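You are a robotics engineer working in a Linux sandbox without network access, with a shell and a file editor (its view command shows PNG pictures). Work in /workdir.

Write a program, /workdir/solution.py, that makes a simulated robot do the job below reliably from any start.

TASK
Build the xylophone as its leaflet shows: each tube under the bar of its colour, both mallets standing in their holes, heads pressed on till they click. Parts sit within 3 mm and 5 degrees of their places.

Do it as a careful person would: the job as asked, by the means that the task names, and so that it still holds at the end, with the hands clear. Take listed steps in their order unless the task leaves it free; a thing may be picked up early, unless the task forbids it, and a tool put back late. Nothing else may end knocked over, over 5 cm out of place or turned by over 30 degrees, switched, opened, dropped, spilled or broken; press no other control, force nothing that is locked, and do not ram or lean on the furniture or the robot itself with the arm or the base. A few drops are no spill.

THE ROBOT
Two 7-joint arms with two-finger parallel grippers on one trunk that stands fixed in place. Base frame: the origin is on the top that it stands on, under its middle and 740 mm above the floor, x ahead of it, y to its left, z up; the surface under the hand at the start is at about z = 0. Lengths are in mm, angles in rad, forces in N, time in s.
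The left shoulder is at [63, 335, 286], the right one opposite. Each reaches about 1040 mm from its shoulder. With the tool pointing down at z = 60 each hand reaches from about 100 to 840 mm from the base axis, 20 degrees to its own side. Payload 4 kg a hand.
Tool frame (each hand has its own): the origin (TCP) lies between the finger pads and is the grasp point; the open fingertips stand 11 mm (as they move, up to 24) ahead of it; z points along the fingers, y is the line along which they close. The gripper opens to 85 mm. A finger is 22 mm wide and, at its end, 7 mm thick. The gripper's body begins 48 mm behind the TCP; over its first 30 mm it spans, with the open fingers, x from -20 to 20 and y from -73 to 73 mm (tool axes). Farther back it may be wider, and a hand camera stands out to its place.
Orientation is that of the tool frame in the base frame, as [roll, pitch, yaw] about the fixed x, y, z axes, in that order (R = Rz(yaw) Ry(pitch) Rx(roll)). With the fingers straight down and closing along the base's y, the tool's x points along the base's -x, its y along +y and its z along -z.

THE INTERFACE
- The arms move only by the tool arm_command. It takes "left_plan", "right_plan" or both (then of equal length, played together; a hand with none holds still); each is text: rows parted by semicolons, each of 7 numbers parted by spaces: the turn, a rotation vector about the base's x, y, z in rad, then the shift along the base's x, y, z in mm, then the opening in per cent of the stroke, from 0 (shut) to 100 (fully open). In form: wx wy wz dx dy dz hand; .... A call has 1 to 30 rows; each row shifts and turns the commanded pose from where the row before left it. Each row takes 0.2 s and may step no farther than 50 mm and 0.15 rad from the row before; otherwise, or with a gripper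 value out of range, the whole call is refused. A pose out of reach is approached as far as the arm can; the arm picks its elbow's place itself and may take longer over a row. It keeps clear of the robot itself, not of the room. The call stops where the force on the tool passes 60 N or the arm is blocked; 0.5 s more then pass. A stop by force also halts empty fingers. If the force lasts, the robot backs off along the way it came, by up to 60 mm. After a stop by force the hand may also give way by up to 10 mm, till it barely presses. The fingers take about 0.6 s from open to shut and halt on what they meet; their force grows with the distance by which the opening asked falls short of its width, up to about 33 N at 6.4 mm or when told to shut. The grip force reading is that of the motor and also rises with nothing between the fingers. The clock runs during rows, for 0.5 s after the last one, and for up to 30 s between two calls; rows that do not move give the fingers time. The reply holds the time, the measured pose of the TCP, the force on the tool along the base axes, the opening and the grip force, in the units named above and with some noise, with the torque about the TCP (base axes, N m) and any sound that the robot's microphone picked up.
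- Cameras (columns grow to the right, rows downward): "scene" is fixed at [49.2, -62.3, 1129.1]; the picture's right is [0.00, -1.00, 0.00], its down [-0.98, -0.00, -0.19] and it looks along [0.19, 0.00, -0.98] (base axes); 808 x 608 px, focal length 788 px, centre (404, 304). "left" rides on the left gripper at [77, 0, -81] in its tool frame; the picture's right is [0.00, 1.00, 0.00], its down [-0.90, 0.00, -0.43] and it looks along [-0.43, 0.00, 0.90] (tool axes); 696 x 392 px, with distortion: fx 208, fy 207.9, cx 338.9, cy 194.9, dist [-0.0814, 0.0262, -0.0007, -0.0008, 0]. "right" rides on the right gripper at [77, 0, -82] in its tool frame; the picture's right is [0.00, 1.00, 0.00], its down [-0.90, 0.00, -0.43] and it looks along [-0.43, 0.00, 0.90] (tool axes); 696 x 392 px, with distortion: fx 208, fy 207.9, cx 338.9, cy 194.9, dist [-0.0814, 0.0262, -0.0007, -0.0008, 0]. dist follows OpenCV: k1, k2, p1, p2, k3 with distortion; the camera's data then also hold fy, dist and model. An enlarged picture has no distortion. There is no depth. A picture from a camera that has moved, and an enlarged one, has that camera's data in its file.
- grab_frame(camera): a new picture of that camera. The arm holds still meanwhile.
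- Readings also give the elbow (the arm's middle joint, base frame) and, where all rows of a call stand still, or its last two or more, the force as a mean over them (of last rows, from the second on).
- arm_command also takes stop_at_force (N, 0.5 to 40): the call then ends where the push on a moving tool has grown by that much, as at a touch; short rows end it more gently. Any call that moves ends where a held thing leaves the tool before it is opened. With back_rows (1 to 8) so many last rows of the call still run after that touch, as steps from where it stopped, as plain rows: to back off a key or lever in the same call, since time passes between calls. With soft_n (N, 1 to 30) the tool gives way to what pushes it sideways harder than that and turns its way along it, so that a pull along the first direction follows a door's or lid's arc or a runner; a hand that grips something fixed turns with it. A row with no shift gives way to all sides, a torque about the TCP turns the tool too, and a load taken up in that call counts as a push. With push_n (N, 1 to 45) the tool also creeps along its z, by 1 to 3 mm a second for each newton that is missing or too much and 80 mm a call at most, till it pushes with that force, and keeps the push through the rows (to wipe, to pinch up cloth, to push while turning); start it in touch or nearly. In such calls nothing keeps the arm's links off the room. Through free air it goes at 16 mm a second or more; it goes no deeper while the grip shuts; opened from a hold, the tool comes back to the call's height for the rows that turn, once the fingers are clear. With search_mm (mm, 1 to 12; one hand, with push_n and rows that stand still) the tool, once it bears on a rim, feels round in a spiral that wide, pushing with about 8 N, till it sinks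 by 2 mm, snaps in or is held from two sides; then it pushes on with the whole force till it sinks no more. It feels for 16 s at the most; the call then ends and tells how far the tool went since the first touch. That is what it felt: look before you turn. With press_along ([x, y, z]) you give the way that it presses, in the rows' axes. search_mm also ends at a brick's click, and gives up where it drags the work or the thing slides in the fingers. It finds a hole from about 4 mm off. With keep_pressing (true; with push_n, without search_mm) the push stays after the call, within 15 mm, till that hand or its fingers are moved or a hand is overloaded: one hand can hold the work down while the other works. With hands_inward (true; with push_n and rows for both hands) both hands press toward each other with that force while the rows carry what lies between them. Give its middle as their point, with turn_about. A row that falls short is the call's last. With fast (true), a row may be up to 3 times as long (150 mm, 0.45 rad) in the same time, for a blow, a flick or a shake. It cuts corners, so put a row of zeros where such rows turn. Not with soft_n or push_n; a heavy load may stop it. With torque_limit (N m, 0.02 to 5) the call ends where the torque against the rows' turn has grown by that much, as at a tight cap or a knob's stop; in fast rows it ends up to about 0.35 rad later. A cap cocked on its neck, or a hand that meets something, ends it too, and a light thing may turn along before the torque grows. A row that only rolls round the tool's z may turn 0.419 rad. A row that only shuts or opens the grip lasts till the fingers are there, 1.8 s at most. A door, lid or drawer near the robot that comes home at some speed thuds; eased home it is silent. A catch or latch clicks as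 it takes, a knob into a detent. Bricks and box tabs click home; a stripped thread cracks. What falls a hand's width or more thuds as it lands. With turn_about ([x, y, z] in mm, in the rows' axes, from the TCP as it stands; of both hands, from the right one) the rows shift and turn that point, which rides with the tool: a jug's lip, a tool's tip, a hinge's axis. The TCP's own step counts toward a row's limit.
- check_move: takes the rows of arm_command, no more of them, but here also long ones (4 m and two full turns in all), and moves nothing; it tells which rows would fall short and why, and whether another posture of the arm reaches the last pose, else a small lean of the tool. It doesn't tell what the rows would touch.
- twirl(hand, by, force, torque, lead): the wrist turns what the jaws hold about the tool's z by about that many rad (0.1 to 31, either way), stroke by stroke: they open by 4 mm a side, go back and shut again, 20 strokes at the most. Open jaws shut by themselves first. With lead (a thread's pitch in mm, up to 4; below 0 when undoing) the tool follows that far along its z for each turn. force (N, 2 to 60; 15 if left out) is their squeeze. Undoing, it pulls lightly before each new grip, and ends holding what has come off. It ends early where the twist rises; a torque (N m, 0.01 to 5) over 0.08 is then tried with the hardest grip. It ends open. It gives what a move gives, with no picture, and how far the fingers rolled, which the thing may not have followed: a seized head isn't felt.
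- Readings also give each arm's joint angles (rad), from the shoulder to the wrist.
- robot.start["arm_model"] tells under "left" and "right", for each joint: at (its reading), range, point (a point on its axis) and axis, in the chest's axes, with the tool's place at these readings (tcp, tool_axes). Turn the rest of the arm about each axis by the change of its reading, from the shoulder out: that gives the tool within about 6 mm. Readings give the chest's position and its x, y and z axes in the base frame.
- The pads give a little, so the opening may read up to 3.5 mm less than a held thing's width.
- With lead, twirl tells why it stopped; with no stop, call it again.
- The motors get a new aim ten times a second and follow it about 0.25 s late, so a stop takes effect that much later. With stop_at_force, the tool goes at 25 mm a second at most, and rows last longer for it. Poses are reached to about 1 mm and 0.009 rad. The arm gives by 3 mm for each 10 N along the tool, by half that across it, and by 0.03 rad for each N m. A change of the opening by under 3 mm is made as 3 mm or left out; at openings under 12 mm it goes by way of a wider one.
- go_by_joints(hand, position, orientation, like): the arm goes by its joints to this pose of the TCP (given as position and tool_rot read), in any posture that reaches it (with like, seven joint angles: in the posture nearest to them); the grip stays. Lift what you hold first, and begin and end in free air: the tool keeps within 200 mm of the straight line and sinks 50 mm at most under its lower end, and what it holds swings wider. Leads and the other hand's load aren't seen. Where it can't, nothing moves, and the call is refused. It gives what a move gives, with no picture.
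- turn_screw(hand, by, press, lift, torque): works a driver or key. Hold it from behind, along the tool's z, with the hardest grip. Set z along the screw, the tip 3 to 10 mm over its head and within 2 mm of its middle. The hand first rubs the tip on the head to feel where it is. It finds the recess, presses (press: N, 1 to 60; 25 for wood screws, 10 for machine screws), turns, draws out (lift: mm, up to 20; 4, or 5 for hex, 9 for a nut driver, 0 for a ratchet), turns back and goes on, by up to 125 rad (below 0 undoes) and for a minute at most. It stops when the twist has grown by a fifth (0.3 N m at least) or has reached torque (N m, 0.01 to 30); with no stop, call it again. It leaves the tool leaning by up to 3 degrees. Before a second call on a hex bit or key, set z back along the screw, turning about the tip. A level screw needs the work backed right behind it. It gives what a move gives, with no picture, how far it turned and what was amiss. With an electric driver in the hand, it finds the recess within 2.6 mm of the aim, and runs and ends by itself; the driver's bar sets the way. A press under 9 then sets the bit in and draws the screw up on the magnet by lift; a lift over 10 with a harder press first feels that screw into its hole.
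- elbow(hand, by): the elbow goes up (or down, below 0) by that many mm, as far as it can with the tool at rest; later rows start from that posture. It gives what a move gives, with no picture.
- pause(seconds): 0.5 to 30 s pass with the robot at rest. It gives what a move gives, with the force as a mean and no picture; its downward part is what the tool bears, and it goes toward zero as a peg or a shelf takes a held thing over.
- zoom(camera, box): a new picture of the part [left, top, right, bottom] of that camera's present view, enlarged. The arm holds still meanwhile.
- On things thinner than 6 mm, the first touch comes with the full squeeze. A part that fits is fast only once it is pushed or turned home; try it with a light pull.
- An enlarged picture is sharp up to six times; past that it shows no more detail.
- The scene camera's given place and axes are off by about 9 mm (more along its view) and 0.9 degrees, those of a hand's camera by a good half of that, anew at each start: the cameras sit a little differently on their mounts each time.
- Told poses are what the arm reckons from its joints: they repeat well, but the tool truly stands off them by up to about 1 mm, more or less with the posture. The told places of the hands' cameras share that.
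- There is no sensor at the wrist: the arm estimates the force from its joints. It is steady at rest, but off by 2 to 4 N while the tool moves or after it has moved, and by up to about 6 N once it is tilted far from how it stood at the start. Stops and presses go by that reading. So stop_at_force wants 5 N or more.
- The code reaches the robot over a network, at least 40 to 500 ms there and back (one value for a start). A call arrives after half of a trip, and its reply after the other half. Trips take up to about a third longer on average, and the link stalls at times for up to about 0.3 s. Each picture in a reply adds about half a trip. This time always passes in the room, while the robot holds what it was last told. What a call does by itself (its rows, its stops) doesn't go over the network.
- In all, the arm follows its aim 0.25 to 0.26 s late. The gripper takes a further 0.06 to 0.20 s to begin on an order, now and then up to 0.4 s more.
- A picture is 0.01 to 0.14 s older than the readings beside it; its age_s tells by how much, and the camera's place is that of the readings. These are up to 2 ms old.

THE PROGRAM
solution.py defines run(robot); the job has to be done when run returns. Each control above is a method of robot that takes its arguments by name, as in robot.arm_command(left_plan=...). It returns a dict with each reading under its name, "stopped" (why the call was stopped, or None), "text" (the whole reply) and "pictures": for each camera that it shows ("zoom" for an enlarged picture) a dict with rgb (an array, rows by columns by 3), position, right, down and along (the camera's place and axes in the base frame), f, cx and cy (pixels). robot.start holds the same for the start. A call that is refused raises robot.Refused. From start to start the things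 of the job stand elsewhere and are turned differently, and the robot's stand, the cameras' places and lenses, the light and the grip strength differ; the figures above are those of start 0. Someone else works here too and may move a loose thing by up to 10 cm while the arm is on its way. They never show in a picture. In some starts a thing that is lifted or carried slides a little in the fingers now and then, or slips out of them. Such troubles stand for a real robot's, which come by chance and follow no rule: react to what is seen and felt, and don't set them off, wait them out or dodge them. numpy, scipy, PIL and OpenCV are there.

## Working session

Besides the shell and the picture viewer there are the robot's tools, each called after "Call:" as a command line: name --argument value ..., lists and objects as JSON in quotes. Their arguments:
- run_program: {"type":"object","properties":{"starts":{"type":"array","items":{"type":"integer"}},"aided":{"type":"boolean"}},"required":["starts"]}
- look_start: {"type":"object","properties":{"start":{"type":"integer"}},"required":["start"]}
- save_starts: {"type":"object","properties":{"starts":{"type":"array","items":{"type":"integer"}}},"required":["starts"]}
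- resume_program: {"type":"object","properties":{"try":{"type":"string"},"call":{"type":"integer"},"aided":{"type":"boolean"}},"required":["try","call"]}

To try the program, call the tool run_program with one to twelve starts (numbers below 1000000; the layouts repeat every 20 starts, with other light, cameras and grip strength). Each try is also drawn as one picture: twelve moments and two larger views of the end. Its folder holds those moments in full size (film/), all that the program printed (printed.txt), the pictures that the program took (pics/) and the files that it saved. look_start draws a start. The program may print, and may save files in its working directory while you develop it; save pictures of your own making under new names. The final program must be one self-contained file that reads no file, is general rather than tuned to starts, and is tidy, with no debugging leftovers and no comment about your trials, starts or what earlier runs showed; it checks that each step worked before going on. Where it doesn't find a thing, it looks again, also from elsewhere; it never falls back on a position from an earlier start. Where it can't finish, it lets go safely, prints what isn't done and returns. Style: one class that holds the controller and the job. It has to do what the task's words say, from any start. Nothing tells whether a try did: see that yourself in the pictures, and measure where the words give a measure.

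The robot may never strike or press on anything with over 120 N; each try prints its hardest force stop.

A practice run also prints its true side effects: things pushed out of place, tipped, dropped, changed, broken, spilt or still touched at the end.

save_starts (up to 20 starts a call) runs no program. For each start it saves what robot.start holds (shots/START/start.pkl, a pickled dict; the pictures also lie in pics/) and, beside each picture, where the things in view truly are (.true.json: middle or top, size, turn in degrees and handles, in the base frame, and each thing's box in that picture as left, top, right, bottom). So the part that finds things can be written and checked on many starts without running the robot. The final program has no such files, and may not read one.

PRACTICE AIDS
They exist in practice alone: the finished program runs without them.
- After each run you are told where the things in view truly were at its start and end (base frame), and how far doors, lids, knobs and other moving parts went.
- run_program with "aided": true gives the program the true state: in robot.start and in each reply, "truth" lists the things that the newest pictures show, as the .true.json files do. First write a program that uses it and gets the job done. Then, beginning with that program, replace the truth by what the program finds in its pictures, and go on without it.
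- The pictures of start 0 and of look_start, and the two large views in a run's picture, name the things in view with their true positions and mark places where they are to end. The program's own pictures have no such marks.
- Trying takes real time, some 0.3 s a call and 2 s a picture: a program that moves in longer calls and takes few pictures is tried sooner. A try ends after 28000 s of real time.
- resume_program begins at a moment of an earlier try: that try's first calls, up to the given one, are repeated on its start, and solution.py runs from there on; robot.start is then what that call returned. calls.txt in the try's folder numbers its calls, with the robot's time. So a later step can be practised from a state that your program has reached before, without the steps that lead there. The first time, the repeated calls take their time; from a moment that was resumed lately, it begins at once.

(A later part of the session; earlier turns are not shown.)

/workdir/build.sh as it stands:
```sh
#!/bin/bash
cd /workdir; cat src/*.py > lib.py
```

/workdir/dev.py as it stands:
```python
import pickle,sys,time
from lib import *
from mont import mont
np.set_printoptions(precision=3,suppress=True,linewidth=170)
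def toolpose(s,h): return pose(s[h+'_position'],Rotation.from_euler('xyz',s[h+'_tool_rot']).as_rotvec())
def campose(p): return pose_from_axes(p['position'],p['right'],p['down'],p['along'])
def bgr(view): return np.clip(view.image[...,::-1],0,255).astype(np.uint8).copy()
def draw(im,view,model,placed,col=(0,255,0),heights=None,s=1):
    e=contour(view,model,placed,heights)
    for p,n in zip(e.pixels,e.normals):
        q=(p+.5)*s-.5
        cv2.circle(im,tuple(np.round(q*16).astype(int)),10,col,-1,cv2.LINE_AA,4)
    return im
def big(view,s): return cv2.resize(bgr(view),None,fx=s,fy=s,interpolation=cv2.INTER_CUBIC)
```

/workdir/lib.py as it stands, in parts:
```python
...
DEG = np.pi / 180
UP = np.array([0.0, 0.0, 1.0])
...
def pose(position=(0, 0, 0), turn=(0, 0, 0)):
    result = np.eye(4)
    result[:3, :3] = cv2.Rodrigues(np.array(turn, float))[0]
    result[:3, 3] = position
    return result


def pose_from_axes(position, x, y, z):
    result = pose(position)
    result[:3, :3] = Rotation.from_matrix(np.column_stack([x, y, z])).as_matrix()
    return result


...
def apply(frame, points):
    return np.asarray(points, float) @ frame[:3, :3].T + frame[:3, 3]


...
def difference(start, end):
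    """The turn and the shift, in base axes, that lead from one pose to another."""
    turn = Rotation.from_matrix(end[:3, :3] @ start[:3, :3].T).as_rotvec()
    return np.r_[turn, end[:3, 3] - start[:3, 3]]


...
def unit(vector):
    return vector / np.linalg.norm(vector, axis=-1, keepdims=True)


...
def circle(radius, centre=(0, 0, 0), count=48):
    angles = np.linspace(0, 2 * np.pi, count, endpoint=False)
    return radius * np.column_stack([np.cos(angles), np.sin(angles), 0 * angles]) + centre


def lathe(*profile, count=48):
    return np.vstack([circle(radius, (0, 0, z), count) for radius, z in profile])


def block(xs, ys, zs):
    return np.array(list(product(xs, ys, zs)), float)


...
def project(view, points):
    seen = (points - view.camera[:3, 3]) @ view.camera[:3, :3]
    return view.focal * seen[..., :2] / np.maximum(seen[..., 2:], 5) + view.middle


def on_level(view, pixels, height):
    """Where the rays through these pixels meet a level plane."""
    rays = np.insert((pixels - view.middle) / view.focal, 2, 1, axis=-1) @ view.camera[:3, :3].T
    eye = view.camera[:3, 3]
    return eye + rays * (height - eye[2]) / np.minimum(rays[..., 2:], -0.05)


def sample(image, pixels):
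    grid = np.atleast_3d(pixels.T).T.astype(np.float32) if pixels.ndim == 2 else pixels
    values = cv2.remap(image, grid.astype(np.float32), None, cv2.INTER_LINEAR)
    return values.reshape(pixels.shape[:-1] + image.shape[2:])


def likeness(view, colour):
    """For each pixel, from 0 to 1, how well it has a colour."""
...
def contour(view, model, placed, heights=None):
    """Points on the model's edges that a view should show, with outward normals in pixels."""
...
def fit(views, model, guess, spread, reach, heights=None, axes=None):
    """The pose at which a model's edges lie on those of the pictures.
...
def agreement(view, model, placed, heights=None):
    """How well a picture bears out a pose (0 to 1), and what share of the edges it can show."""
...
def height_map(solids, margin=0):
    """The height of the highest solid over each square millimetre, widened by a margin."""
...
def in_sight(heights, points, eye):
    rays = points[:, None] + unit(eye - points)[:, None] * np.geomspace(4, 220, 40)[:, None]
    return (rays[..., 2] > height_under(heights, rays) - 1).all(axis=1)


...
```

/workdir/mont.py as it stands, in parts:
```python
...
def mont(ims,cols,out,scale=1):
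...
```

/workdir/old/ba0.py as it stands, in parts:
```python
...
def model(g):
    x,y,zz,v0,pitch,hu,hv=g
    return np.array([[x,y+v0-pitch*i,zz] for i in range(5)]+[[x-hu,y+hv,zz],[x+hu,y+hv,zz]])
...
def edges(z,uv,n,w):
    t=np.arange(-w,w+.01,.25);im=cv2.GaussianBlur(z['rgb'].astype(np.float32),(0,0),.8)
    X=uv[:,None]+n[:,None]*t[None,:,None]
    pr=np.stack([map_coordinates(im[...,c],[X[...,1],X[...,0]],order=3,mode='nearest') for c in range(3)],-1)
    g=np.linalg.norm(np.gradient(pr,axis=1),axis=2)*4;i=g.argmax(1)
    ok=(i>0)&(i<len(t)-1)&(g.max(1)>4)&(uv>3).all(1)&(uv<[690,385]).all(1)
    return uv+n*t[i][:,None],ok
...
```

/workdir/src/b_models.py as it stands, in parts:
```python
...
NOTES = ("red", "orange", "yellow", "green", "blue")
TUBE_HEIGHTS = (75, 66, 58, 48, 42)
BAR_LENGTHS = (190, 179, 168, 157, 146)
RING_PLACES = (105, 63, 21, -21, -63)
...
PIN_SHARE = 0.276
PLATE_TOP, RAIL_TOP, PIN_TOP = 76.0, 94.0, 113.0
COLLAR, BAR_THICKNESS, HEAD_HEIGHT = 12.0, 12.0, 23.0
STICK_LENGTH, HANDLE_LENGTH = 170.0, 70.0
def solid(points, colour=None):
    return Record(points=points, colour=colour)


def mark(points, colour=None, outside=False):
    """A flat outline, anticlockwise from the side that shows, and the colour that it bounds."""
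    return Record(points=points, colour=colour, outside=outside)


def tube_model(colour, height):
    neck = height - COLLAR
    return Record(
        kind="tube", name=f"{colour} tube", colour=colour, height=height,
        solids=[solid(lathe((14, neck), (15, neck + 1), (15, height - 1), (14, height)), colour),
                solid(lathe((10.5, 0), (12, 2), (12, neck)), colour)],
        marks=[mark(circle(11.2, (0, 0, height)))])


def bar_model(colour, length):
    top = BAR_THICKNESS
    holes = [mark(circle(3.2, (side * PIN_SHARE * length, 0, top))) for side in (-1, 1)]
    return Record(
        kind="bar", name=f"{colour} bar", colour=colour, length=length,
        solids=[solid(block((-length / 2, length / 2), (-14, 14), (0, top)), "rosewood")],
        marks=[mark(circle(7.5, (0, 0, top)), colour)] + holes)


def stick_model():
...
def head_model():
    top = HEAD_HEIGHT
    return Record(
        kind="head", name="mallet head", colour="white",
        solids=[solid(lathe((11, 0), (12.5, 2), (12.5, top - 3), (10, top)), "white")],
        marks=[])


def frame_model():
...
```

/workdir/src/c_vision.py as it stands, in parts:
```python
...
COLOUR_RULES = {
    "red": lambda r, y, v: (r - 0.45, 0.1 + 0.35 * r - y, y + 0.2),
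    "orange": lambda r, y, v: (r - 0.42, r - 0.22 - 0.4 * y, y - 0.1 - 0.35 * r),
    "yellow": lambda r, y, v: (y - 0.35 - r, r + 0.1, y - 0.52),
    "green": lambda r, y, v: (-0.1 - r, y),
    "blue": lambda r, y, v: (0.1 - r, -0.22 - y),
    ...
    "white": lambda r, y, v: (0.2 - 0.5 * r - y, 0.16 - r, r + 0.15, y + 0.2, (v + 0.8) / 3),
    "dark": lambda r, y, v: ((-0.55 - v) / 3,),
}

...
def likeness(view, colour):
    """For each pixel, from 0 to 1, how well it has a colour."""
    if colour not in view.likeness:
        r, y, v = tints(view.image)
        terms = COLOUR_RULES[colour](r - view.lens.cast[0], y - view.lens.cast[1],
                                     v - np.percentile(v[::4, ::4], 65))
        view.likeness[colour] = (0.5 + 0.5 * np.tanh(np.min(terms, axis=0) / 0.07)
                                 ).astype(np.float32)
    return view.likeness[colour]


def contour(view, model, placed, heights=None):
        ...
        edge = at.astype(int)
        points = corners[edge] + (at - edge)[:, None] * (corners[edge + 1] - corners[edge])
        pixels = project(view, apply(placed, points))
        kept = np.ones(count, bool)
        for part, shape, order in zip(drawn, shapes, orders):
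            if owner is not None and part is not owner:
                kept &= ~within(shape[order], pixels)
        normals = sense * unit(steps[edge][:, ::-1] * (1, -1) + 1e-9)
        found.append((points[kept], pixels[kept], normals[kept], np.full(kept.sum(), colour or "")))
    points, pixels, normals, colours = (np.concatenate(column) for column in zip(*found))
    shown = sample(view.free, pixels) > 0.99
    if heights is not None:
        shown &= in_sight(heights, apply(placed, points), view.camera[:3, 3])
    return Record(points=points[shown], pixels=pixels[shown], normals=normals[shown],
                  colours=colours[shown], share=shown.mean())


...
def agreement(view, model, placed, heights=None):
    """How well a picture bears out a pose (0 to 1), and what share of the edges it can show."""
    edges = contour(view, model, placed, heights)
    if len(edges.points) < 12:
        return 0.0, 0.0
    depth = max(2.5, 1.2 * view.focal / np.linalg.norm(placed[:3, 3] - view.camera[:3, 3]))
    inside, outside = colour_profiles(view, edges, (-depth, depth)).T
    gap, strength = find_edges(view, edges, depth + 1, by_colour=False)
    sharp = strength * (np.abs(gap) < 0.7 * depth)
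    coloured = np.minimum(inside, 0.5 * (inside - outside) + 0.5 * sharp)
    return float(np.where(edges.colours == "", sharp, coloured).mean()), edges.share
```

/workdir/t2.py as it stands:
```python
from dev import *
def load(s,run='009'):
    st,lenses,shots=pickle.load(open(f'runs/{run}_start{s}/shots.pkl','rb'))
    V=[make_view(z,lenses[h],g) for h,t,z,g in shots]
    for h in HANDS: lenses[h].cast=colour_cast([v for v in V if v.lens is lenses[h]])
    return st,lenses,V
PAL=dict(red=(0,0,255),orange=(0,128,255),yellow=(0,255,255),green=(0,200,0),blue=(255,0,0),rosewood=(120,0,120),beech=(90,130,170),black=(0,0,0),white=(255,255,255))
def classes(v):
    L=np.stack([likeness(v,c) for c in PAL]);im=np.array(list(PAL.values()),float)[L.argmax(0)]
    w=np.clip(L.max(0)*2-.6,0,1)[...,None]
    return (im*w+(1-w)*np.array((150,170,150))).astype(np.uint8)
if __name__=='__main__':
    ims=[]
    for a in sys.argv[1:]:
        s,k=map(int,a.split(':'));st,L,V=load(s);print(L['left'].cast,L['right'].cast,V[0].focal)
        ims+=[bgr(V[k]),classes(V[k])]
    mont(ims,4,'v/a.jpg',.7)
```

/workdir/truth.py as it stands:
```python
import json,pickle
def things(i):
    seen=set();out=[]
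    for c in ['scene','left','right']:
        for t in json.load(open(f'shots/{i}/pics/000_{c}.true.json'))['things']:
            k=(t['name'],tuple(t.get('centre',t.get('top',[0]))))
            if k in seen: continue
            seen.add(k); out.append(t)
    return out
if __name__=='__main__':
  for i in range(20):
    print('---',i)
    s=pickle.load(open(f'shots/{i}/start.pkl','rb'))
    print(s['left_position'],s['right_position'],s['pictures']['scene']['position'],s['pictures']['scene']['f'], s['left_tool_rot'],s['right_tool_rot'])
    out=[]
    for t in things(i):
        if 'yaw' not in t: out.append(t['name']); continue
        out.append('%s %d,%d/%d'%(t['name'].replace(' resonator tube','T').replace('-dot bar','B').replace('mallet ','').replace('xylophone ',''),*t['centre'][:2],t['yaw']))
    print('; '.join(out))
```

View /workdir/v/a.jpg

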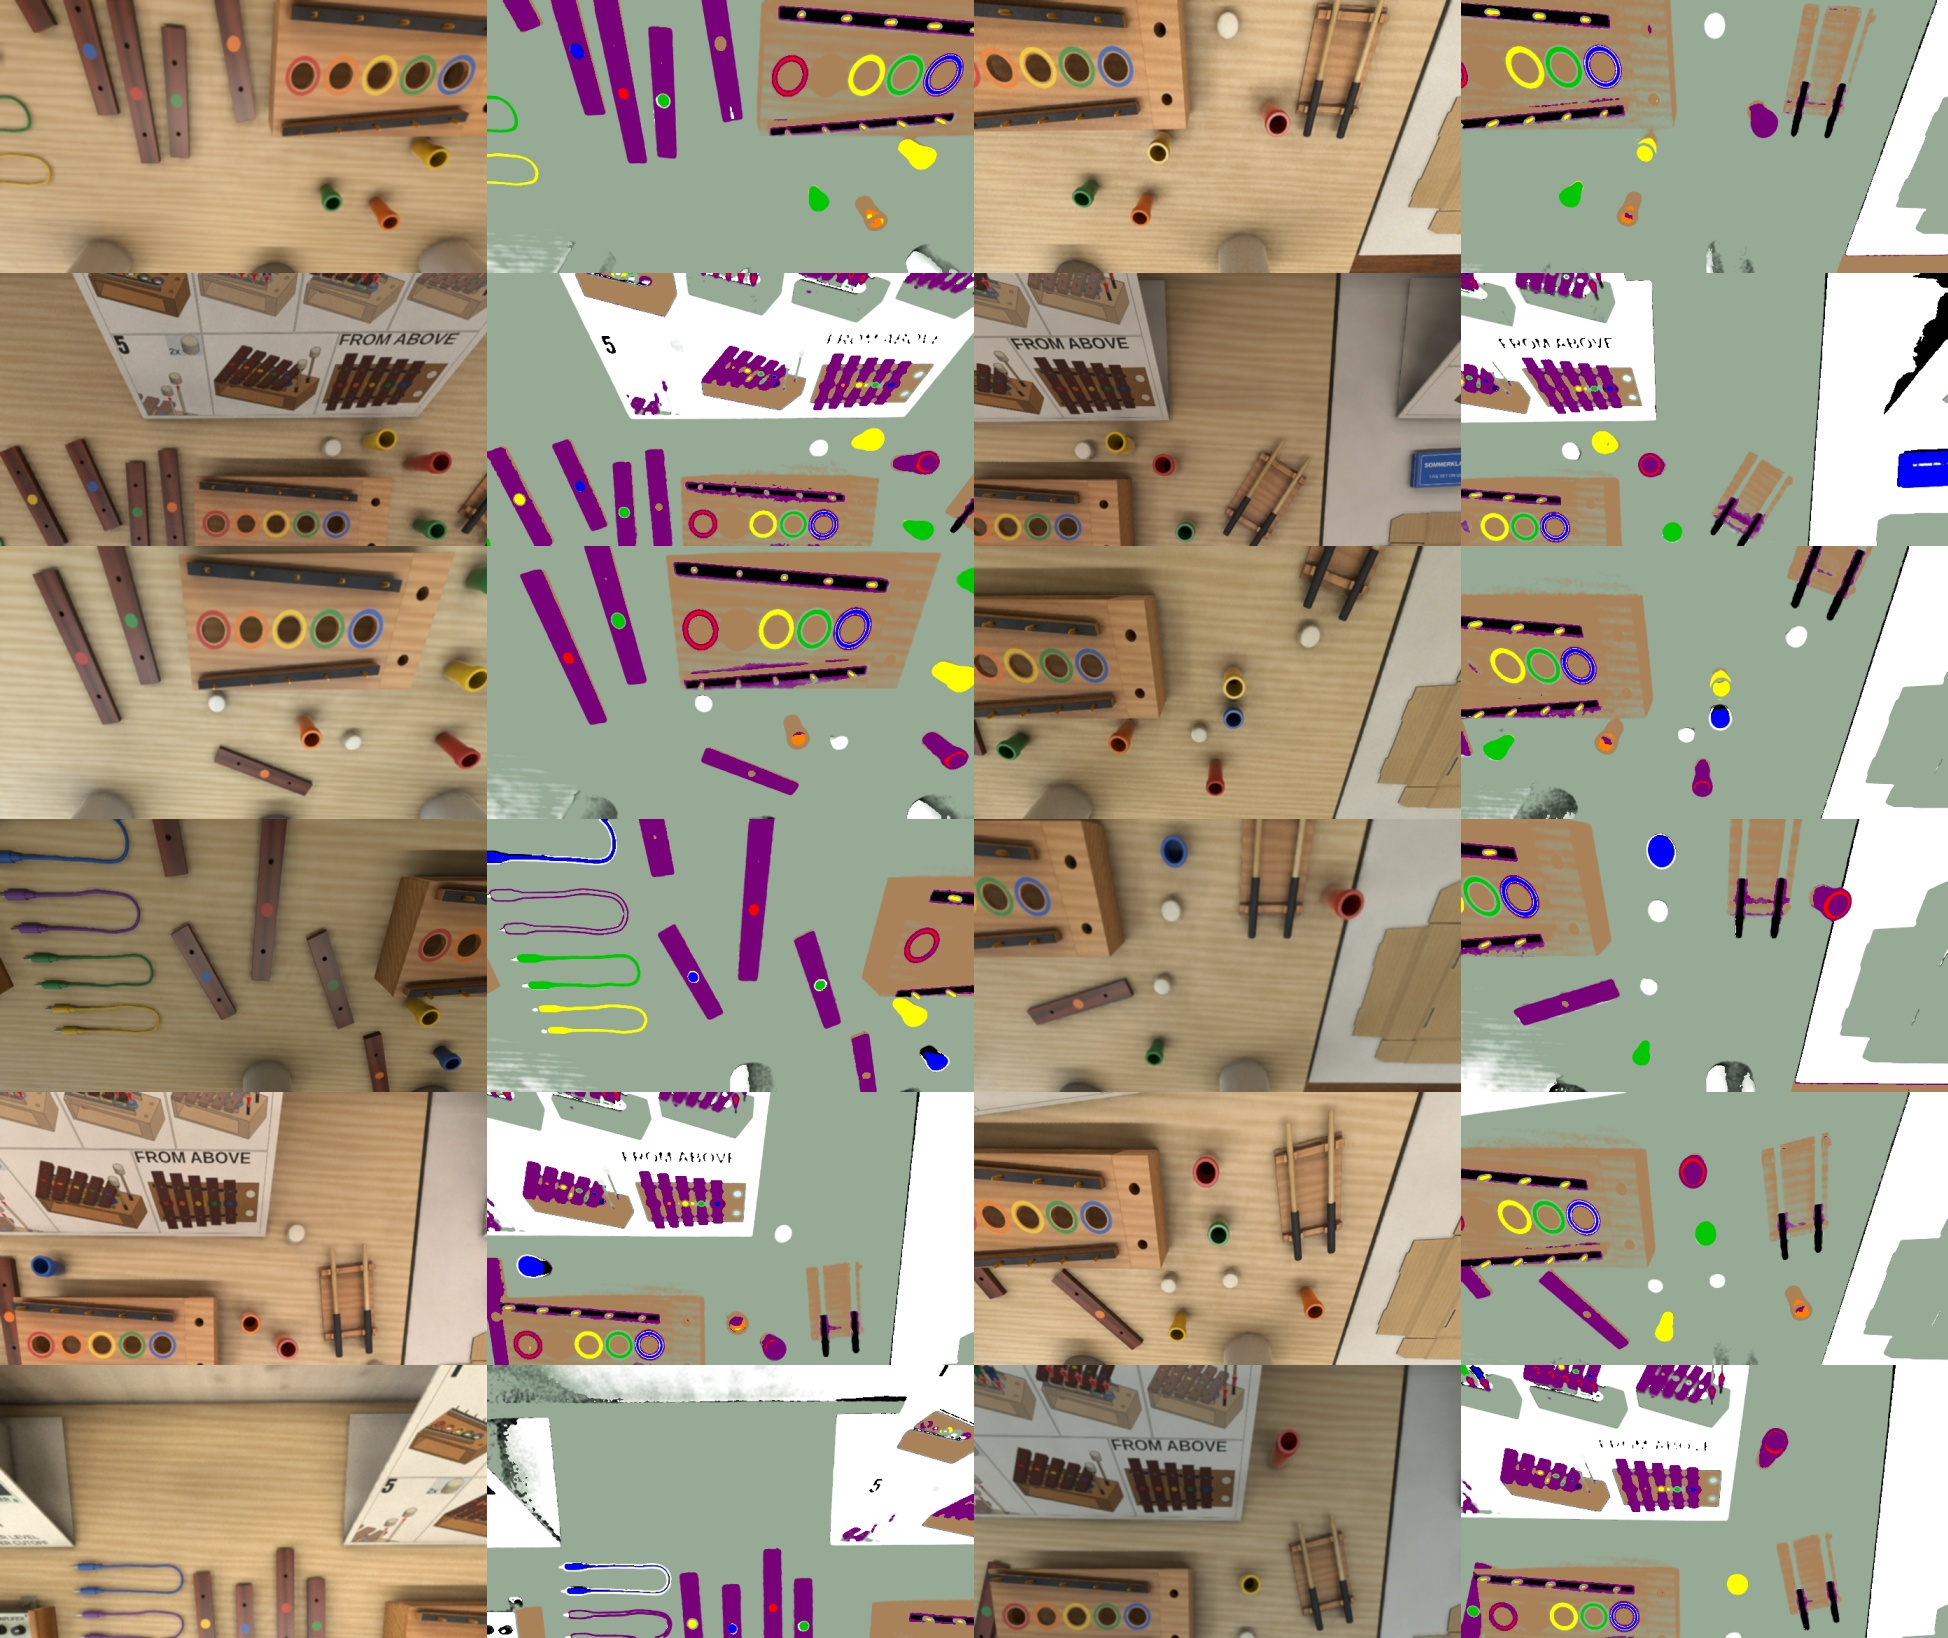

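```bash
cd /workdir && cat >> src/b_models.py <<'EOF'


def rest_model():
    beams = [solid(block((x - 5, x + 5), (-42, 42), (0, 21))) for x in (-52, 52)]
    return Record(kind="rest", solids=[solid(block((-60, 60), (-42, 42), (0, 5)))] + beams)


def leaflet_model():
    """The leaning sheet, with its origin in the middle of its foot."""
    sheet = np.array([(x, y, z) for x, z in ((0, 2), (193, 265)) for y in (-210, 210)], float)
    return Record(kind="leaflet", solids=[solid(sheet, "white")], marks=[])


def leaflet_obstacles():
    """Steps that enclose the leaning sheet, and the wall behind it."""
    steps = [block((x, 200), (-210, 210), (0, 1.37 * (x + 8))) for x in range(0, 193, 8)]
    return steps + [block((215, 400), (-1000, 1000), (0, 1000))]
EOF
cat > src/d_search.py <<'EOF'


# ---------------------------------------------------------------- finding things

LEVEL = (1e-4, 1e-4, 0.3, 25, 25, 1)


def blobs(view, colour, area, height):
    """The middles, on a level plane, of the patches of a colour whose area is in a range."""
    middles = []
    for threshold in (0.4, 0.85):
        mask = ((likeness(view, colour) > threshold) & (view.free > 0)).astype(np.uint8)
        _, _, sizes, pixels = cv2.connectedComponentsWithStats(mask)
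        for size, pixel in zip(sizes[1:, cv2.CC_STAT_AREA], pixels[1:]):
            middle = on_level(view, pixel, height)
            depth = (middle - view.camera[:3, 3]) @ view.camera[:3, 2]
            if (area[0] < size * (depth / view.focal) ** 2 < area[1]
                    and all(np.linalg.norm(middle - other) > 5 for other in middles)):
                middles.append(middle)
    return middles


def frame_guesses(view):
    """Frame poses at which two coloured patches are rings, or the dots of bars over them."""
    for height in (PLATE_TOP, RAIL_TOP + BAR_THICKNESS):
        patches = [(place, middle) for colour, place in zip(NOTES, RING_PLACES)
                   for middle in blobs(view, colour, (70, 1100), height)]
        for (first, start), (second, end) in product(patches, patches):
            if first > second + 50 and abs(np.linalg.norm(start - end) / (first - second) - 1) < 0.08:
                along = unit(start - end)
                yield pose_from_axes((start - first * along) * (1, 1, 0), np.cross(along, UP), along, UP)


def resting_ways(model):
    """How a part may rest: its pose with the middle of a patch at the origin, and that patch."""
    def way(point, height, turn, colour, area, spread=LEVEL):
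        return Record(pose=pose(height * UP, turn) @ pose(-np.array(point, float)), height=height,
                      colour=colour, area=area, spread=spread)

    if model.kind == "bar":
        return [way((0, 0, BAR_THICKNESS), BAR_THICKNESS, (0, 0, 0), model.colour, (60, 400))]
    if model.kind == "stick":
        return [way((0, 0, HANDLE_LENGTH / 2), 19, (0, 90 * DEG, 0), "black", (350, 1400))]
    middle = 0.65 * model.height
    return [way((0, 0, middle), middle, (0, 0, 0), model.colour, (200, 3500),
                (1e-4, 1e-4, 1e-4, 25, 25, 1))]


def cover(view, model, placed):
    """How well the inside of a model's first solid has its colour."""
    part = model.solids[0]
    middle = part.points.mean(axis=0)
    core = np.vstack([middle + share * (part.points - middle) for share in (0.3, 0.55, 0.8)])
    return sample(likeness(view, part.colour), project(view, apply(placed, core))).mean()


def sightings(view, model, heights):
    """The poses at which a picture may show a part, each with how well it does."""
    found = []
    for way in resting_ways(model):
        for middle in blobs(view, way.colour, way.area, way.height):
            if not in_sight(heights, middle[None], view.camera[:3, 3])[0]:
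                continue
            options = [pose(middle * (1, 1, 0), yaw * UP) for yaw in np.arange(0, 180, 7.5) * DEG]
            best = max(options if way.spread[2] > 0.01 else options[:1],
                       key=lambda option: cover(view, model, option @ way.pose))
            if cover(view, model, best @ way.pose) < 0.4:
                continue
            for turn in (0, np.pi) if model.kind == "stick" else (0,):
                placed = fit([view], model, best @ pose(turn=turn * UP) @ way.pose, way.spread, 10,
                             heights, pose(middle))
                found.append((*agreement(view, model, placed, heights), placed))
    return found
EOF
sed -i 's/kind="head", name="mallet head", colour="white",/kind="head", name="mallet head", colour="white", height=top,/' src/b_models.py
./build.sh
cat > t3.py <<'EOF'
from t2 import *
from truth import things
import re
FR={0:(378,-110),1:(378,-10),2:(378,-10),3:(328,-410),4:(328,40),5:(378,-10),6:(378,-110),7:(328,-60),8:(328,-310),9:(378,-110),10:(378,-10),12:(378,-110),13:(378,-10),15:(328,-60),16:(378,-360),18:(328,-360),19:(378,-10)}
F=frame_model();LF=leaflet_model()
M=[tube_model(c,h) for c,h in zip(NOTES,TUBE_HEIGHTS)]+[bar_model(c,h) for c,h in zip(NOTES,BAR_LENGTHS)]+[stick_model(),head_model()]
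def tname(m): return {'tube':f'{m.colour} resonator tube','bar':f'{m.colour}-dot bar','stick':'mallet stick','head':'mallet head'}[m.kind]
for s in map(int,sys.argv[1:]):
    st,L,V=load(s);t0=time.time();c=[]
    for v in V:
        seen=[]
        for g in frame_guesses(v):
            if any(np.abs(difference(g,o)/(.1,.1,.1,12,12,12)).max()<1 for o in seen): continue
            seen.append(g);T=fit([v],F,g,(.01,.01,.1,15,15,8),10);c.append((*agreement(v,F,T),T))
    c.sort(key=lambda a:-a[0]*min(a[1],.8));fr=c[0][2];fr=pose(fr[:3,3]*(1,1,0),difference(np.eye(4),fr)[:3]*UP)
    print(s,'frame',fr[:2,3]-FR[s%20],'good',np.array([a[0] for a in c if np.linalg.norm(a[2][:2,3]-FR[s%20])<15]).round(2),'bad',np.array([a[0] for a in c if np.linalg.norm(a[2][:2,3]-FR[s%20])>=15]).round(2),round(time.time()-t0,1))
    t0=time.time();hm=height_map([apply(fr,p.points) for p in F.solids])
    def sc(T):
        a=np.array([agreement(v,LF,T,hm) for v in V]);return a[:,0]@a[:,1]
    far=[v for v in V if contour(v,LF,fr@pose((140,0,0))).share>.15]
    G=[fit(far,LF,fr@pose((x,y,0)),(1e-4,1e-4,.1,50,50,.1),40,hm) for x in (110,170) for y in (-60,0,60)]
    lf=max(G,key=sc);tl=[t for t in things(s%20) if 'xylophone leaflet' in t['name']]
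    print('  leaflet',apply(lf,(96.5,0,0))[:2].round(),round(difference(np.eye(4),lf)[2]/DEG),np.array([sc(g) for g in G]).round(2),[(t['centre'][:2],t['yaw']+90) for t in tl],round(time.time()-t0,1))
    hm=height_map([apply(fr,p.points) for p in F.solids]+[apply(lf,p) for p in leaflet_obstacles()]);t0=time.time();out=[]
    for m in M:
        tr=[np.array(t['centre'][:2]) for t in things(s%20) if t['name']==tname(m)]
        c=[a for v in V for a in sightings(v,m,hm) if a[1]>.5]
        mid=lambda T:apply(T,(0,0,85 if m.kind=='stick' else 0))[:2]
        good=[max([a[0] for a in c if np.linalg.norm(mid(a[2])-p)<16],default=0) for p in tr]
        bad=max([(round(a[0],2),*mid(a[2]).astype(int).tolist()) for a in c if all(np.linalg.norm(mid(a[2])-p)>=16 for p in tr)],default=(0,))
        out.append('%s%s %s%s'%(m.colour[0],m.kind[0],'/'.join('%d'%(100*g) for g in good),' !%s'%(bad,) if bad[0]>.35 else ''))
    print('  ','; '.join(out),round(time.time()-t0,1))
EOF
python t3.py 100 101 102 103 104 > /tmp/a.txt & python t3.py 105 106 107 108 109 > /tmp/b.txt; wait; cat /tmp/a.txt /tmp/b.txt
```

```text
100 frame [ 0.27 -1.62] good [0.66 0.66 0.67 0.62 0.26 0.21 0.12 0.11] bad [0.14 0.1  0.1  0.09 0.09 0.09 0.08 0.08 0.08 0.05 0.05 0.05 0.06 0.05 0.04 0.04 0.03 0.03 0.03 0.03 0.03 0.03 0.04 0.03 0.04 0.03 0.03 0.03 0.03 0.03 0.03 0.03 0.03
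 0.03 0.03 0.03 0.02 0.02 0.02 0.02 0.02 0.03 0.02 0.02 0.03 0.02 0.02 0.02 0.02 0.02 0.02 0.02 0.02 0.02] 2.8
  leaflet [ 618. -120.] -2 [0.15 0.31 0.09 0.08 0.31 0.12] [([615.0, -120.0], -1.0)] 0.3
   rt 61 !(0.51, 462, -852); ot 79; yt 77; gt 71; bt 82; rb 91 !(0.57, 438, 200); ob 89 !(0.43, 540, 330); yb 97; gb 93; bb 93; bs 87/91 !(0.41, 277, -457); wh 86/63 1.5
101 frame [5.389 1.798] good [0.69 0.69 0.77 0.23] bad [0.11 0.12 0.1  0.1  0.09 0.09 0.06 0.05 0.05 0.05 0.04 0.04 0.04 0.04 0.04 0.04 0.04 0.03 0.03 0.02 0.02 0.02 0.01] 2.1
  leaflet [629.  -2.] 0 [0.06 0.27 0.1  0.19 0.25 0.27] [([627.0, 4.0], 1.0)] 0.4
   rt 77 !(0.54, 451, -763); ot 84; yt 75; gt 93; bt 73; rb 88 !(0.74, 400, 170); ob 91; yb 90; gb 92; bb 92; bs 92/94 !(0.69, 340, -286); wh 77/62 !(0.43, 386, 749) 1.8
102 frame [-3.373 -1.637] good [0.7  0.68 0.69] bad [0.14 0.09 0.08 0.06 0.04 0.04 0.04 0.03 0.03 0.03 0.03 0.02 0.02 0.02 0.02] 1.8
  leaflet [627. -14.] 0 [0.03 0.24 0.05 0.16 0.29 0.15] [] 0.3
   rt 73 !(0.52, 455, -760); ot 72; yt 89; gt 96; bt 89 !(0.49, 451, -607); rb 94 !(0.67, 146, 19); ob 93 !(0.6, 428, 426); yb 93; gb 91; bb 95; bs 87/93 !(0.52, 267, -447); wh 54/60 1.7
103 frame [7.577 2.746] good [0.67 0.72 0.72 0.26] bad [0.11 0.09 0.06 0.05 0.08 0.05 0.05 0.04 0.05 0.04 0.04 0.04 0.04 0.04 0.05 0.04 0.04 0.04 0.04 0.03 0.03 0.03 0.03 0.04 0.03 0.03 0.03 0.04 0.03 0.03 0.03 0.03 0.03
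 0.03 0.03 0.03 0.03 0.03 0.03 0.02 0.03 0.02 0.02] 3.0
  leaflet [ 555. -382.] 0 [0.28 0.33 0.4  0.12 0.16 0.12] [] 0.3
   rt 77; ot 74; yt 39; gt 86; bt 63; rb 91 !(0.51, 359, -168); ob 91 !(0.48, 339, -242); yb 90; gb 92; bb 92; bs 88/88 !(0.63, 370, -727); wh 67/63 !(0.59, 352, 444) 3.0
104 frame [0.13  4.501] good [0.69 0.1 ] bad [0.1  0.06 0.05 0.07 0.05 0.05 0.05 0.05 0.05 0.04 0.04 0.04 0.04 0.04 0.04 0.03 0.03 0.03 0.03 0.03 0.03 0.03 0.03 0.02] 1.9
  leaflet [570.  58.] 1 [0.22 0.33 0.27 0.22 0.32 0.28] [([570.0, 52.0], 1.0)] 0.4
   rt 84 !(0.48, 409, -716); ot 88; yt 84; gt 76; bt 70 !(0.4, 411, -551); rb 90 !(0.54, 378, 349); ob 91 !(0.51, 362, 348); yb 94; gb 93; bb 85; bs 91/92 !(0.5, 366, -398); wh 52/53 !(0.45, 494, 723) 2.5
105 frame [ 0.476 -4.881] good [0.68 0.68 0.68 0.7  0.71] bad [0.2  0.12 0.11 0.1  0.09 0.06 0.05 0.04 0.03 0.03 0.03 0.03 0.03 0.03 0.03 0.02 0.02] 1.6
  leaflet [621.  47.] 0 [0.02 0.21 0.32 0.18 0.2  0.3 ] [([625.0, 60.0], 0.0)] 0.3
   rt 74 !(0.38, 455, -761); ot 70; yt 83; gt 78 !(0.94, 129, -186); bt 90; rb 91 !(0.7, 438, 403); ob 88; yb 84; gb 84; bb 89; bs 91/92 !(0.49, 613, -603); wh 75/71 2.0
106 frame [2.767 2.183] good [0.73 0.72 0.72 0.71 0.46 0.27] bad [0.16 0.15 0.12 0.12 0.11 0.11 0.09 0.09 0.08 0.08 0.06 0.05 0.05 0.05 0.05 0.04 0.04 0.04 0.04 0.04 0.04 0.04 0.04 0.05 0.03 0.03 0.03 0.03 0.03 0.03 0.03 0.03 0.04
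 0.03 0.03 0.02 0.03 0.02 0.02] 2.9
  leaflet [ 631. -107.] -1 [0.18 0.34 0.02 0.16 0.34 0.11] [([632.0, -110.0], 0.0)] 0.3
   rt 80 !(0.49, 451, -845); ot 94; yt 78; gt 75; bt 95; rb 92 !(0.51, 501, 87); ob 92; yb 94; gb 91; bb 93; bs 90/89 !(0.53, 341, 693); wh 75/62 !(0.38, 79, 367) 2.4
107 frame [ 3.706 -2.1  ] good [0.64 0.68] bad [0.1  0.07 0.06 0.06 0.05 0.06 0.05 0.05 0.05 0.04 0.04 0.04 0.04 0.04 0.03 0.03 0.03 0.03 0.02 0.02 0.02 0.02 0.01 0.01] 2.2
  leaflet [533. -78.] 5 [0.22 0.35 0.21 0.1  0.18 0.08] [([535.0, -77.0], 6.0)] 0.4
   rt 89 !(0.46, 404, -813); ot 80; yt 96; gt 67; bt 69; rb 91 !(0.42, 87, -118); ob 91 !(0.4, 486, 362); yb 95; gb 89; bb 92; bs 92/86 !(0.51, 235, -405); wh 50/50 !(0.46, 365, 699) 1.5
108 frame [-3.674 -0.861] good [0.7 0.7] bad [0.11 0.11 0.11 0.11 0.07 0.06 0.05 0.05 0.05 0.04 0.04 0.04 0.03 0.03 0.03 0.03 0.03 0.03 0.03 0.02 0.02 0.02 0.02] 1.7
  leaflet [ 579. -304.] 0 [0.25 0.39 0.04 0.25 0.38 0.26] [] 0.4
   rt 63; ot 71; yt 76; gt 78; bt 39 !(0.42, 394, -894); rb 87; ob 86 !(0.63, 364, 63); yb 90; gb 89; bb 83; bs 95/94 !(0.62, 555, 516); wh 75/63 !(0.58, 364, 431) 2.8
109 frame [3.383 0.388] good [0.7  0.71 0.71 0.69 0.69 0.72 0.23] bad [0.22 0.2  0.09 0.09 0.13 0.08 0.08 0.05 0.05 0.06 0.04 0.04 0.04 0.04 0.03 0.03 0.04 0.03 0.02 0.02 0.02 0.02 0.02 0.02 0.02] 1.9
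  leaflet [ 613. -110.] -1 [0.16 0.3  0.14 0.16 0.3  0.05] [([615.0, -112.0], -1.0)] 0.2
   rt 69 !(0.47, 455, -850); ot 85; yt 92; gt 68; bt 65; rb 80 !(0.68, 441, 264); ob 90 !(0.9, 149, -39); yb 82; gb 87; bb 86; bs 91/89 !(0.72, 342, -500); wh 56/60 !(0.36, 373, 761) 1.8
```

```bash
cd /workdir && cat > t4.py <<'EOF'
from t2 import *
from truth import things
M={m.colour[0]+m.kind[0]:m for m in [tube_model(c,h) for c,h in zip(NOTES,TUBE_HEIGHTS)]+[bar_model(c,h) for c,h in zip(NOTES,BAR_LENGTHS)]+[stick_model(),head_model()]}
def tname(m): return {'tube':f'{m.colour} resonator tube','bar':f'{m.colour}-dot bar','stick':'mallet stick','head':'mallet head'}[m.kind]
ims=[];hm=height_map([])
for a in sys.argv[1:]:
    s,k=a.split(':');s=int(s);m=M[k];st,L,V=load(s)
    for t in [t for t in things(s%20) if t['name']==tname(m)][:1]:
        p=np.array(t['centre'][:2]+[0]);n=0
        for v in V:
            if contour(v,m,pose(p)).share<.9 or n>=2: continue
            n+=1;T=fit([v],m,pose(p),(1e-4,1e-4,1e-4,25,25,1),10);u=project(v,p+(0,0,m.height/2)).astype(int)
            im=draw(big(v,3),v,m,T,s=3);lk=cv2.resize((likeness(v,m.colour)*255).astype(np.uint8),None,fx=3,fy=3,interpolation=0)
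            for i in (im,lk):
                c=cv2.getRectSubPix(i,(220,220),tuple((3.*u).tolist()));cv2.putText(c,'%s %.2f'%(a,agreement(v,m,T)[0]),(2,14),0,.5,(255,255,255));ims.append(c)
mont(ims,8,'v/a.jpg')
EOF
python t4.py 103:yt 108:bt 100:rt 107:wh 104:wh 102:wh 108:ot 107:gt 103:bt 109:rt
```

```text
(no output)
```

View /workdir/v/a.jpg

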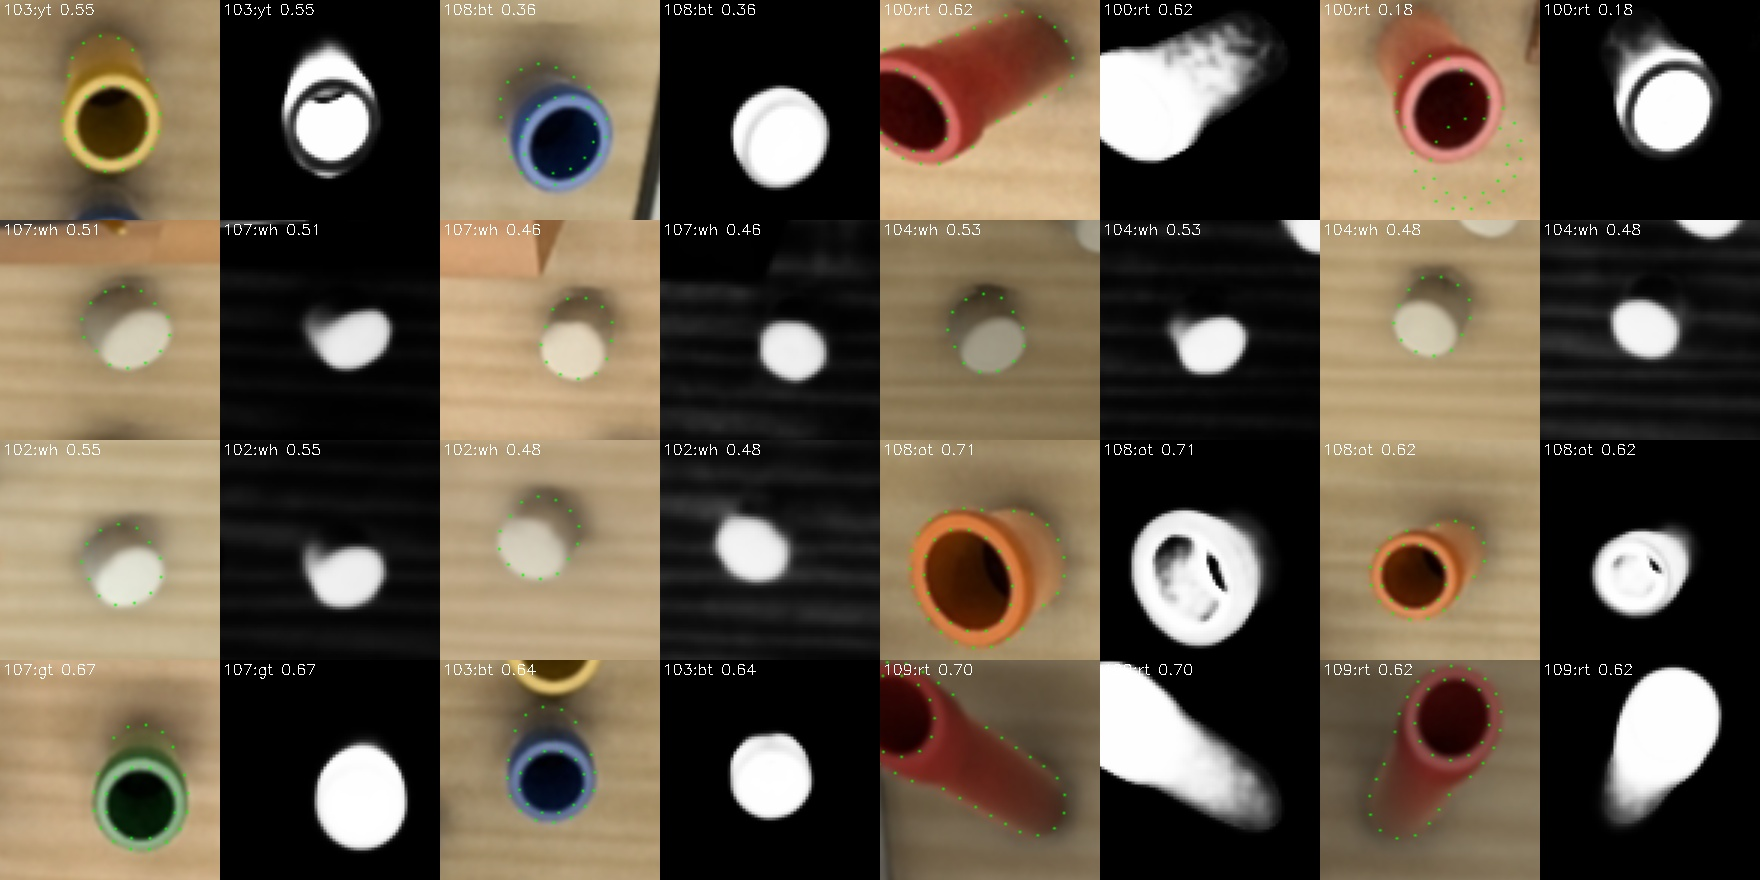

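```bash
cd /workdir && python - <<'EOF'
s=open('src/b_models.py').read()
s=s.replace("""solid(lathe((10.5, 0), (12, 2), (12, neck)), colour)],
        marks=[mark(circle(11.2, (0, 0, height)))])""","""solid(lathe((10.5, 0), (12, 2), (12, neck)))],
        marks=[mark(circle(11.2, (0, 0, height)), "dark")])""")
s=s.replace("""    holes = [mark(circle(3.2, (side * PIN_SHARE * length, 0, top))) for side in (-1, 1)]""","""    holes = [mark(circle(3.2, (x, 0, top)), "dark") for x in PIN_SHARE * np.array([-length, length])]""")
s=s.replace("""(10, top)), "white")],
        marks=[])""","""(10, top)))],
        marks=[mark(circle(11.8, (0, 0, top - 1)), "white")])""")
open('src/b_models.py','w').write(s)
s=open('src/c_vision.py').read()
s=s.replace("""    "dark": lambda r, y, v: ((-0.55 - v) / 3,),
""","")
s=s.replace("""        terms = COLOUR_RULES[colour](r - view.lens.cast[0], y - view.lens.cast[1],
                                     v - np.percentile(v[::4, ::4], 65))
        view.likeness[colour] = (0.5 + 0.5 * np.tanh(np.min(terms, axis=0) / 0.07)
                                 ).astype(np.float32)
""","""        v = v - np.percentile(v[::4, ::4], 65)
        if colour == "dark":
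            values = -v / 1.4
        else:
            terms = COLOUR_RULES[colour](r - view.lens.cast[0], y - view.lens.cast[1], v)
            values = 0.5 + 0.5 * np.tanh(np.min(terms, axis=0) / 0.07)
        view.likeness[colour] = values.astype(np.float32)
""")
s=s.replace("""        found.append((points[kept], pixels[kept], normals[kept], np.full(kept.sum(), colour or "")))
    points, pixels, normals, colours = (np.concatenate(column) for column in zip(*found))
""","""        weights = np.full(count, (1 if colour else 0.5) / np.sqrt(count))
        columns = points, pixels, normals, np.full(count, colour or ""), weights
        found.append([column[kept] for column in columns])
    points, pixels, normals, colours, weights = (np.concatenate(column) for column in zip(*found))
""")
s=s.replace("colours=colours[shown], share=shown.mean())","colours=colours[shown], weights=weights[shown],\n                  share=weights[shown].sum() / weights.sum())")
s=s.replace("""    coloured = np.minimum(inside, 0.5 * (inside - outside) + 0.5 * sharp)
    return float(np.where(edges.colours == "", sharp, coloured).mean()), edges.share""","""    step = np.clip((inside - outside) / 0.45, -1, 1)
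    support = np.where(edges.colours == "", sharp, 0.6 * step + 0.4 * sharp * (step > -0.2))
    return float(np.average(support, weights=edges.weights)), edges.share""")
open('src/c_vision.py','w').write(s)
s=open('src/d_search.py').read()
s=s[:s.index("    middle = 0.65 * model.height")]+'''    top = (0, 0, model.height)
    colour = "dark" if model.kind == "tube" else "white"
    return [way(top, model.height, (0, 0, 0), colour, (200, 900), (1e-4, 1e-4, 1e-4, 25, 25, 1))]


def cover(view, model, placed):
    """How well the inside of a model's first solid has its colour."""
    part = model.solids[0]
    middle = part.points.mean(axis=0)
    core = np.vstack([middle + share * (part.points - middle) for share in (0.3, 0.55, 0.8)])
    return sample(likeness(view, part.colour or model.colour), project(view, apply(placed, core))).mean()


'''+s[s.index("def sightings"):]
s=s.replace("cover(view, model, best @ way.pose) < 0.4","cover(view, model, best @ way.pose) < 0.3")
open('src/d_search.py','w').write(s)
s=open('t3.py').read()
s=s.replace("'bad',np.array([a[0] for a in c if np.linalg.norm(a[2][:2,3]-FR[s%20])>=15]).round(2)","'bad',np.array([a[0] for a in c if np.linalg.norm(a[2][:2,3]-FR[s%20])>=15][:2]).round(2)").replace("<16","<22").replace(">=16",">=22")
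s=s.replace("print('  leaflet'","0 and print('  leaflet'")
open('t3.py','w').write(s)
EOF
./build.sh; python t3.py 100 101 102 103 104 > /tmp/a.txt & python t3.py 105 106 107 108 109 > /tmp/b.txt; wait; cat /tmp/a.txt /tmp/b.txt
```

```text
100 frame [ 0.263 -1.62 ] good [0.85 0.82 0.84 0.8  0.26 0.19 0.17 0.17] bad [0.2  0.18] 2.5
   rt 90; ot 90; yt 82; gt 91; bt 92; rb 99 !(0.47, 438, 200); ob 97 !(0.43, 332, -366); yb 99; gb 98; bb 99; bs 96/97 !(0.66, 281, -408); wh 100/91 !(0.47, 442, 619) 2.1
101 frame [5.393 1.793] good [0.87 0.83 0.87 0.21] bad [0.19 0.2 ] 2.0
   rt 93; ot 90; yt 84; gt 94; bt 94; rb 97 !(0.72, 400, 170); ob 99; yb 98; gb 99; bb 99; bs 98/100 !(0.99, 314, -327); wh 92/87 !(0.48, 446, 721) 2.3
102 frame [-3.366 -1.634] good [0.87 0.83 0.83] bad [0.2  0.15] 1.5
   rt 92; ot 86; yt 93; gt 97 !(0.36, 419, -197); bt 97; rb 99 !(0.5, 146, 19); ob 99 !(0.5, 432, 426); yb 99; gb 99; bb 99; bs 95/99 !(0.7, 293, -422); wh 90/92 !(0.51, 361, 431) 2.2
103 frame [7.576 2.735] good [0.85 0.86 0.86 0.26] bad [0.17 0.17] 2.5
   rt 96; ot 87; yt 79; gt 93 !(0.47, 223, -326); bt 77 !(0.43, 269, -614); rb 100 !(0.43, 359, -168); ob 99 !(0.38, 339, -242); yb 98 !(0.37, 622, 398); gb 99; bb 99; bs 95/97 !(0.84, 370, -727); wh 89/97 !(0.69, 390, 332) 3.0
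104 frame [0.131 4.507] good [0.87 0.17] bad [0.17 0.12] 2.0
   rt 94 !(0.36, 514, -13); ot 96 !(0.41, 377, -285); yt 87 !(0.46, 246, 102); gt 91; bt 94; rb 98 !(0.48, 64, 117); ob 99 !(0.7, 357, 348); yb 99; gb 99; bb 95; bs 98/98 !(1.0, 316, -285); wh 92/89 !(0.39, 77, -388) 2.9
105 frame [ 0.48  -4.871] good [0.85 0.85 0.85 0.85 0.85] bad [0.21 0.19] 1.4
   rt 92; ot 85; yt 93 !(0.63, 490, -25); gt 92; bt 95; rb 98 !(0.53, 438, 403); ob 99 !(0.62, 424, 339); yb 93; gb 94; bb 97; bs 99/97 !(1.0, 308, -324); wh 91/87 !(0.43, 436, 721) 2.3
106 frame [2.769 2.183] good [0.87 0.85 0.84 0.87 0.5  0.26] bad [0.22 0.2 ] 2.6
   rt 95; ot 100 !(0.36, 413, -264); yt 88; gt 90; bt 96 !(0.42, 485, 39); rb 100 !(0.47, 501, 87); ob 99; yb 99; gb 98; bb 99; bs 99/99 !(0.97, 330, -432); wh 92/85 !(0.46, 54, 33) 2.7
107 frame [ 3.699 -2.104] good [0.84 0.84] bad [0.15 0.14] 1.8
   rt 95; ot 88; yt 90; gt 82 !(0.4, 314, -243); bt 93; rb 98 !(0.41, 84, -122); ob 99 !(0.38, 486, 362); yb 99; gb 98; bb 98; bs 96/94 !(0.71, 235, -405); wh 93/95 !(0.65, 432, 120) 2.1
108 frame [-3.676 -0.861] good [0.85 0.85] bad [0.19 0.19] 1.6
   rt 88 !(0.41, 233, -611); ot 93; yt 84 !(0.66, 388, -510); gt 91 !(0.43, 193, -298); bt 81; rb 95; ob 98; yb 99; gb 99; bb 97; bs 99/99 !(0.7, 262, -668); wh 91/93 !(0.61, 393, 403) 2.7
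109 frame [3.383 0.388] good [0.85 0.86 0.86 0.84 0.83 0.85 0.22] bad [0.35 0.32] 2.0
   rt 92 !(0.41, 539, -181); ot 90; yt 96; gt 89; bt 92; rb 87 !(0.45, 414, 273); ob 96 !(0.47, 430, 274); yb 94; gb 98; bb 94; bs 98/99 !(0.96, 329, -453); wh 97/86 !(0.44, 436, 626) 2.4
```

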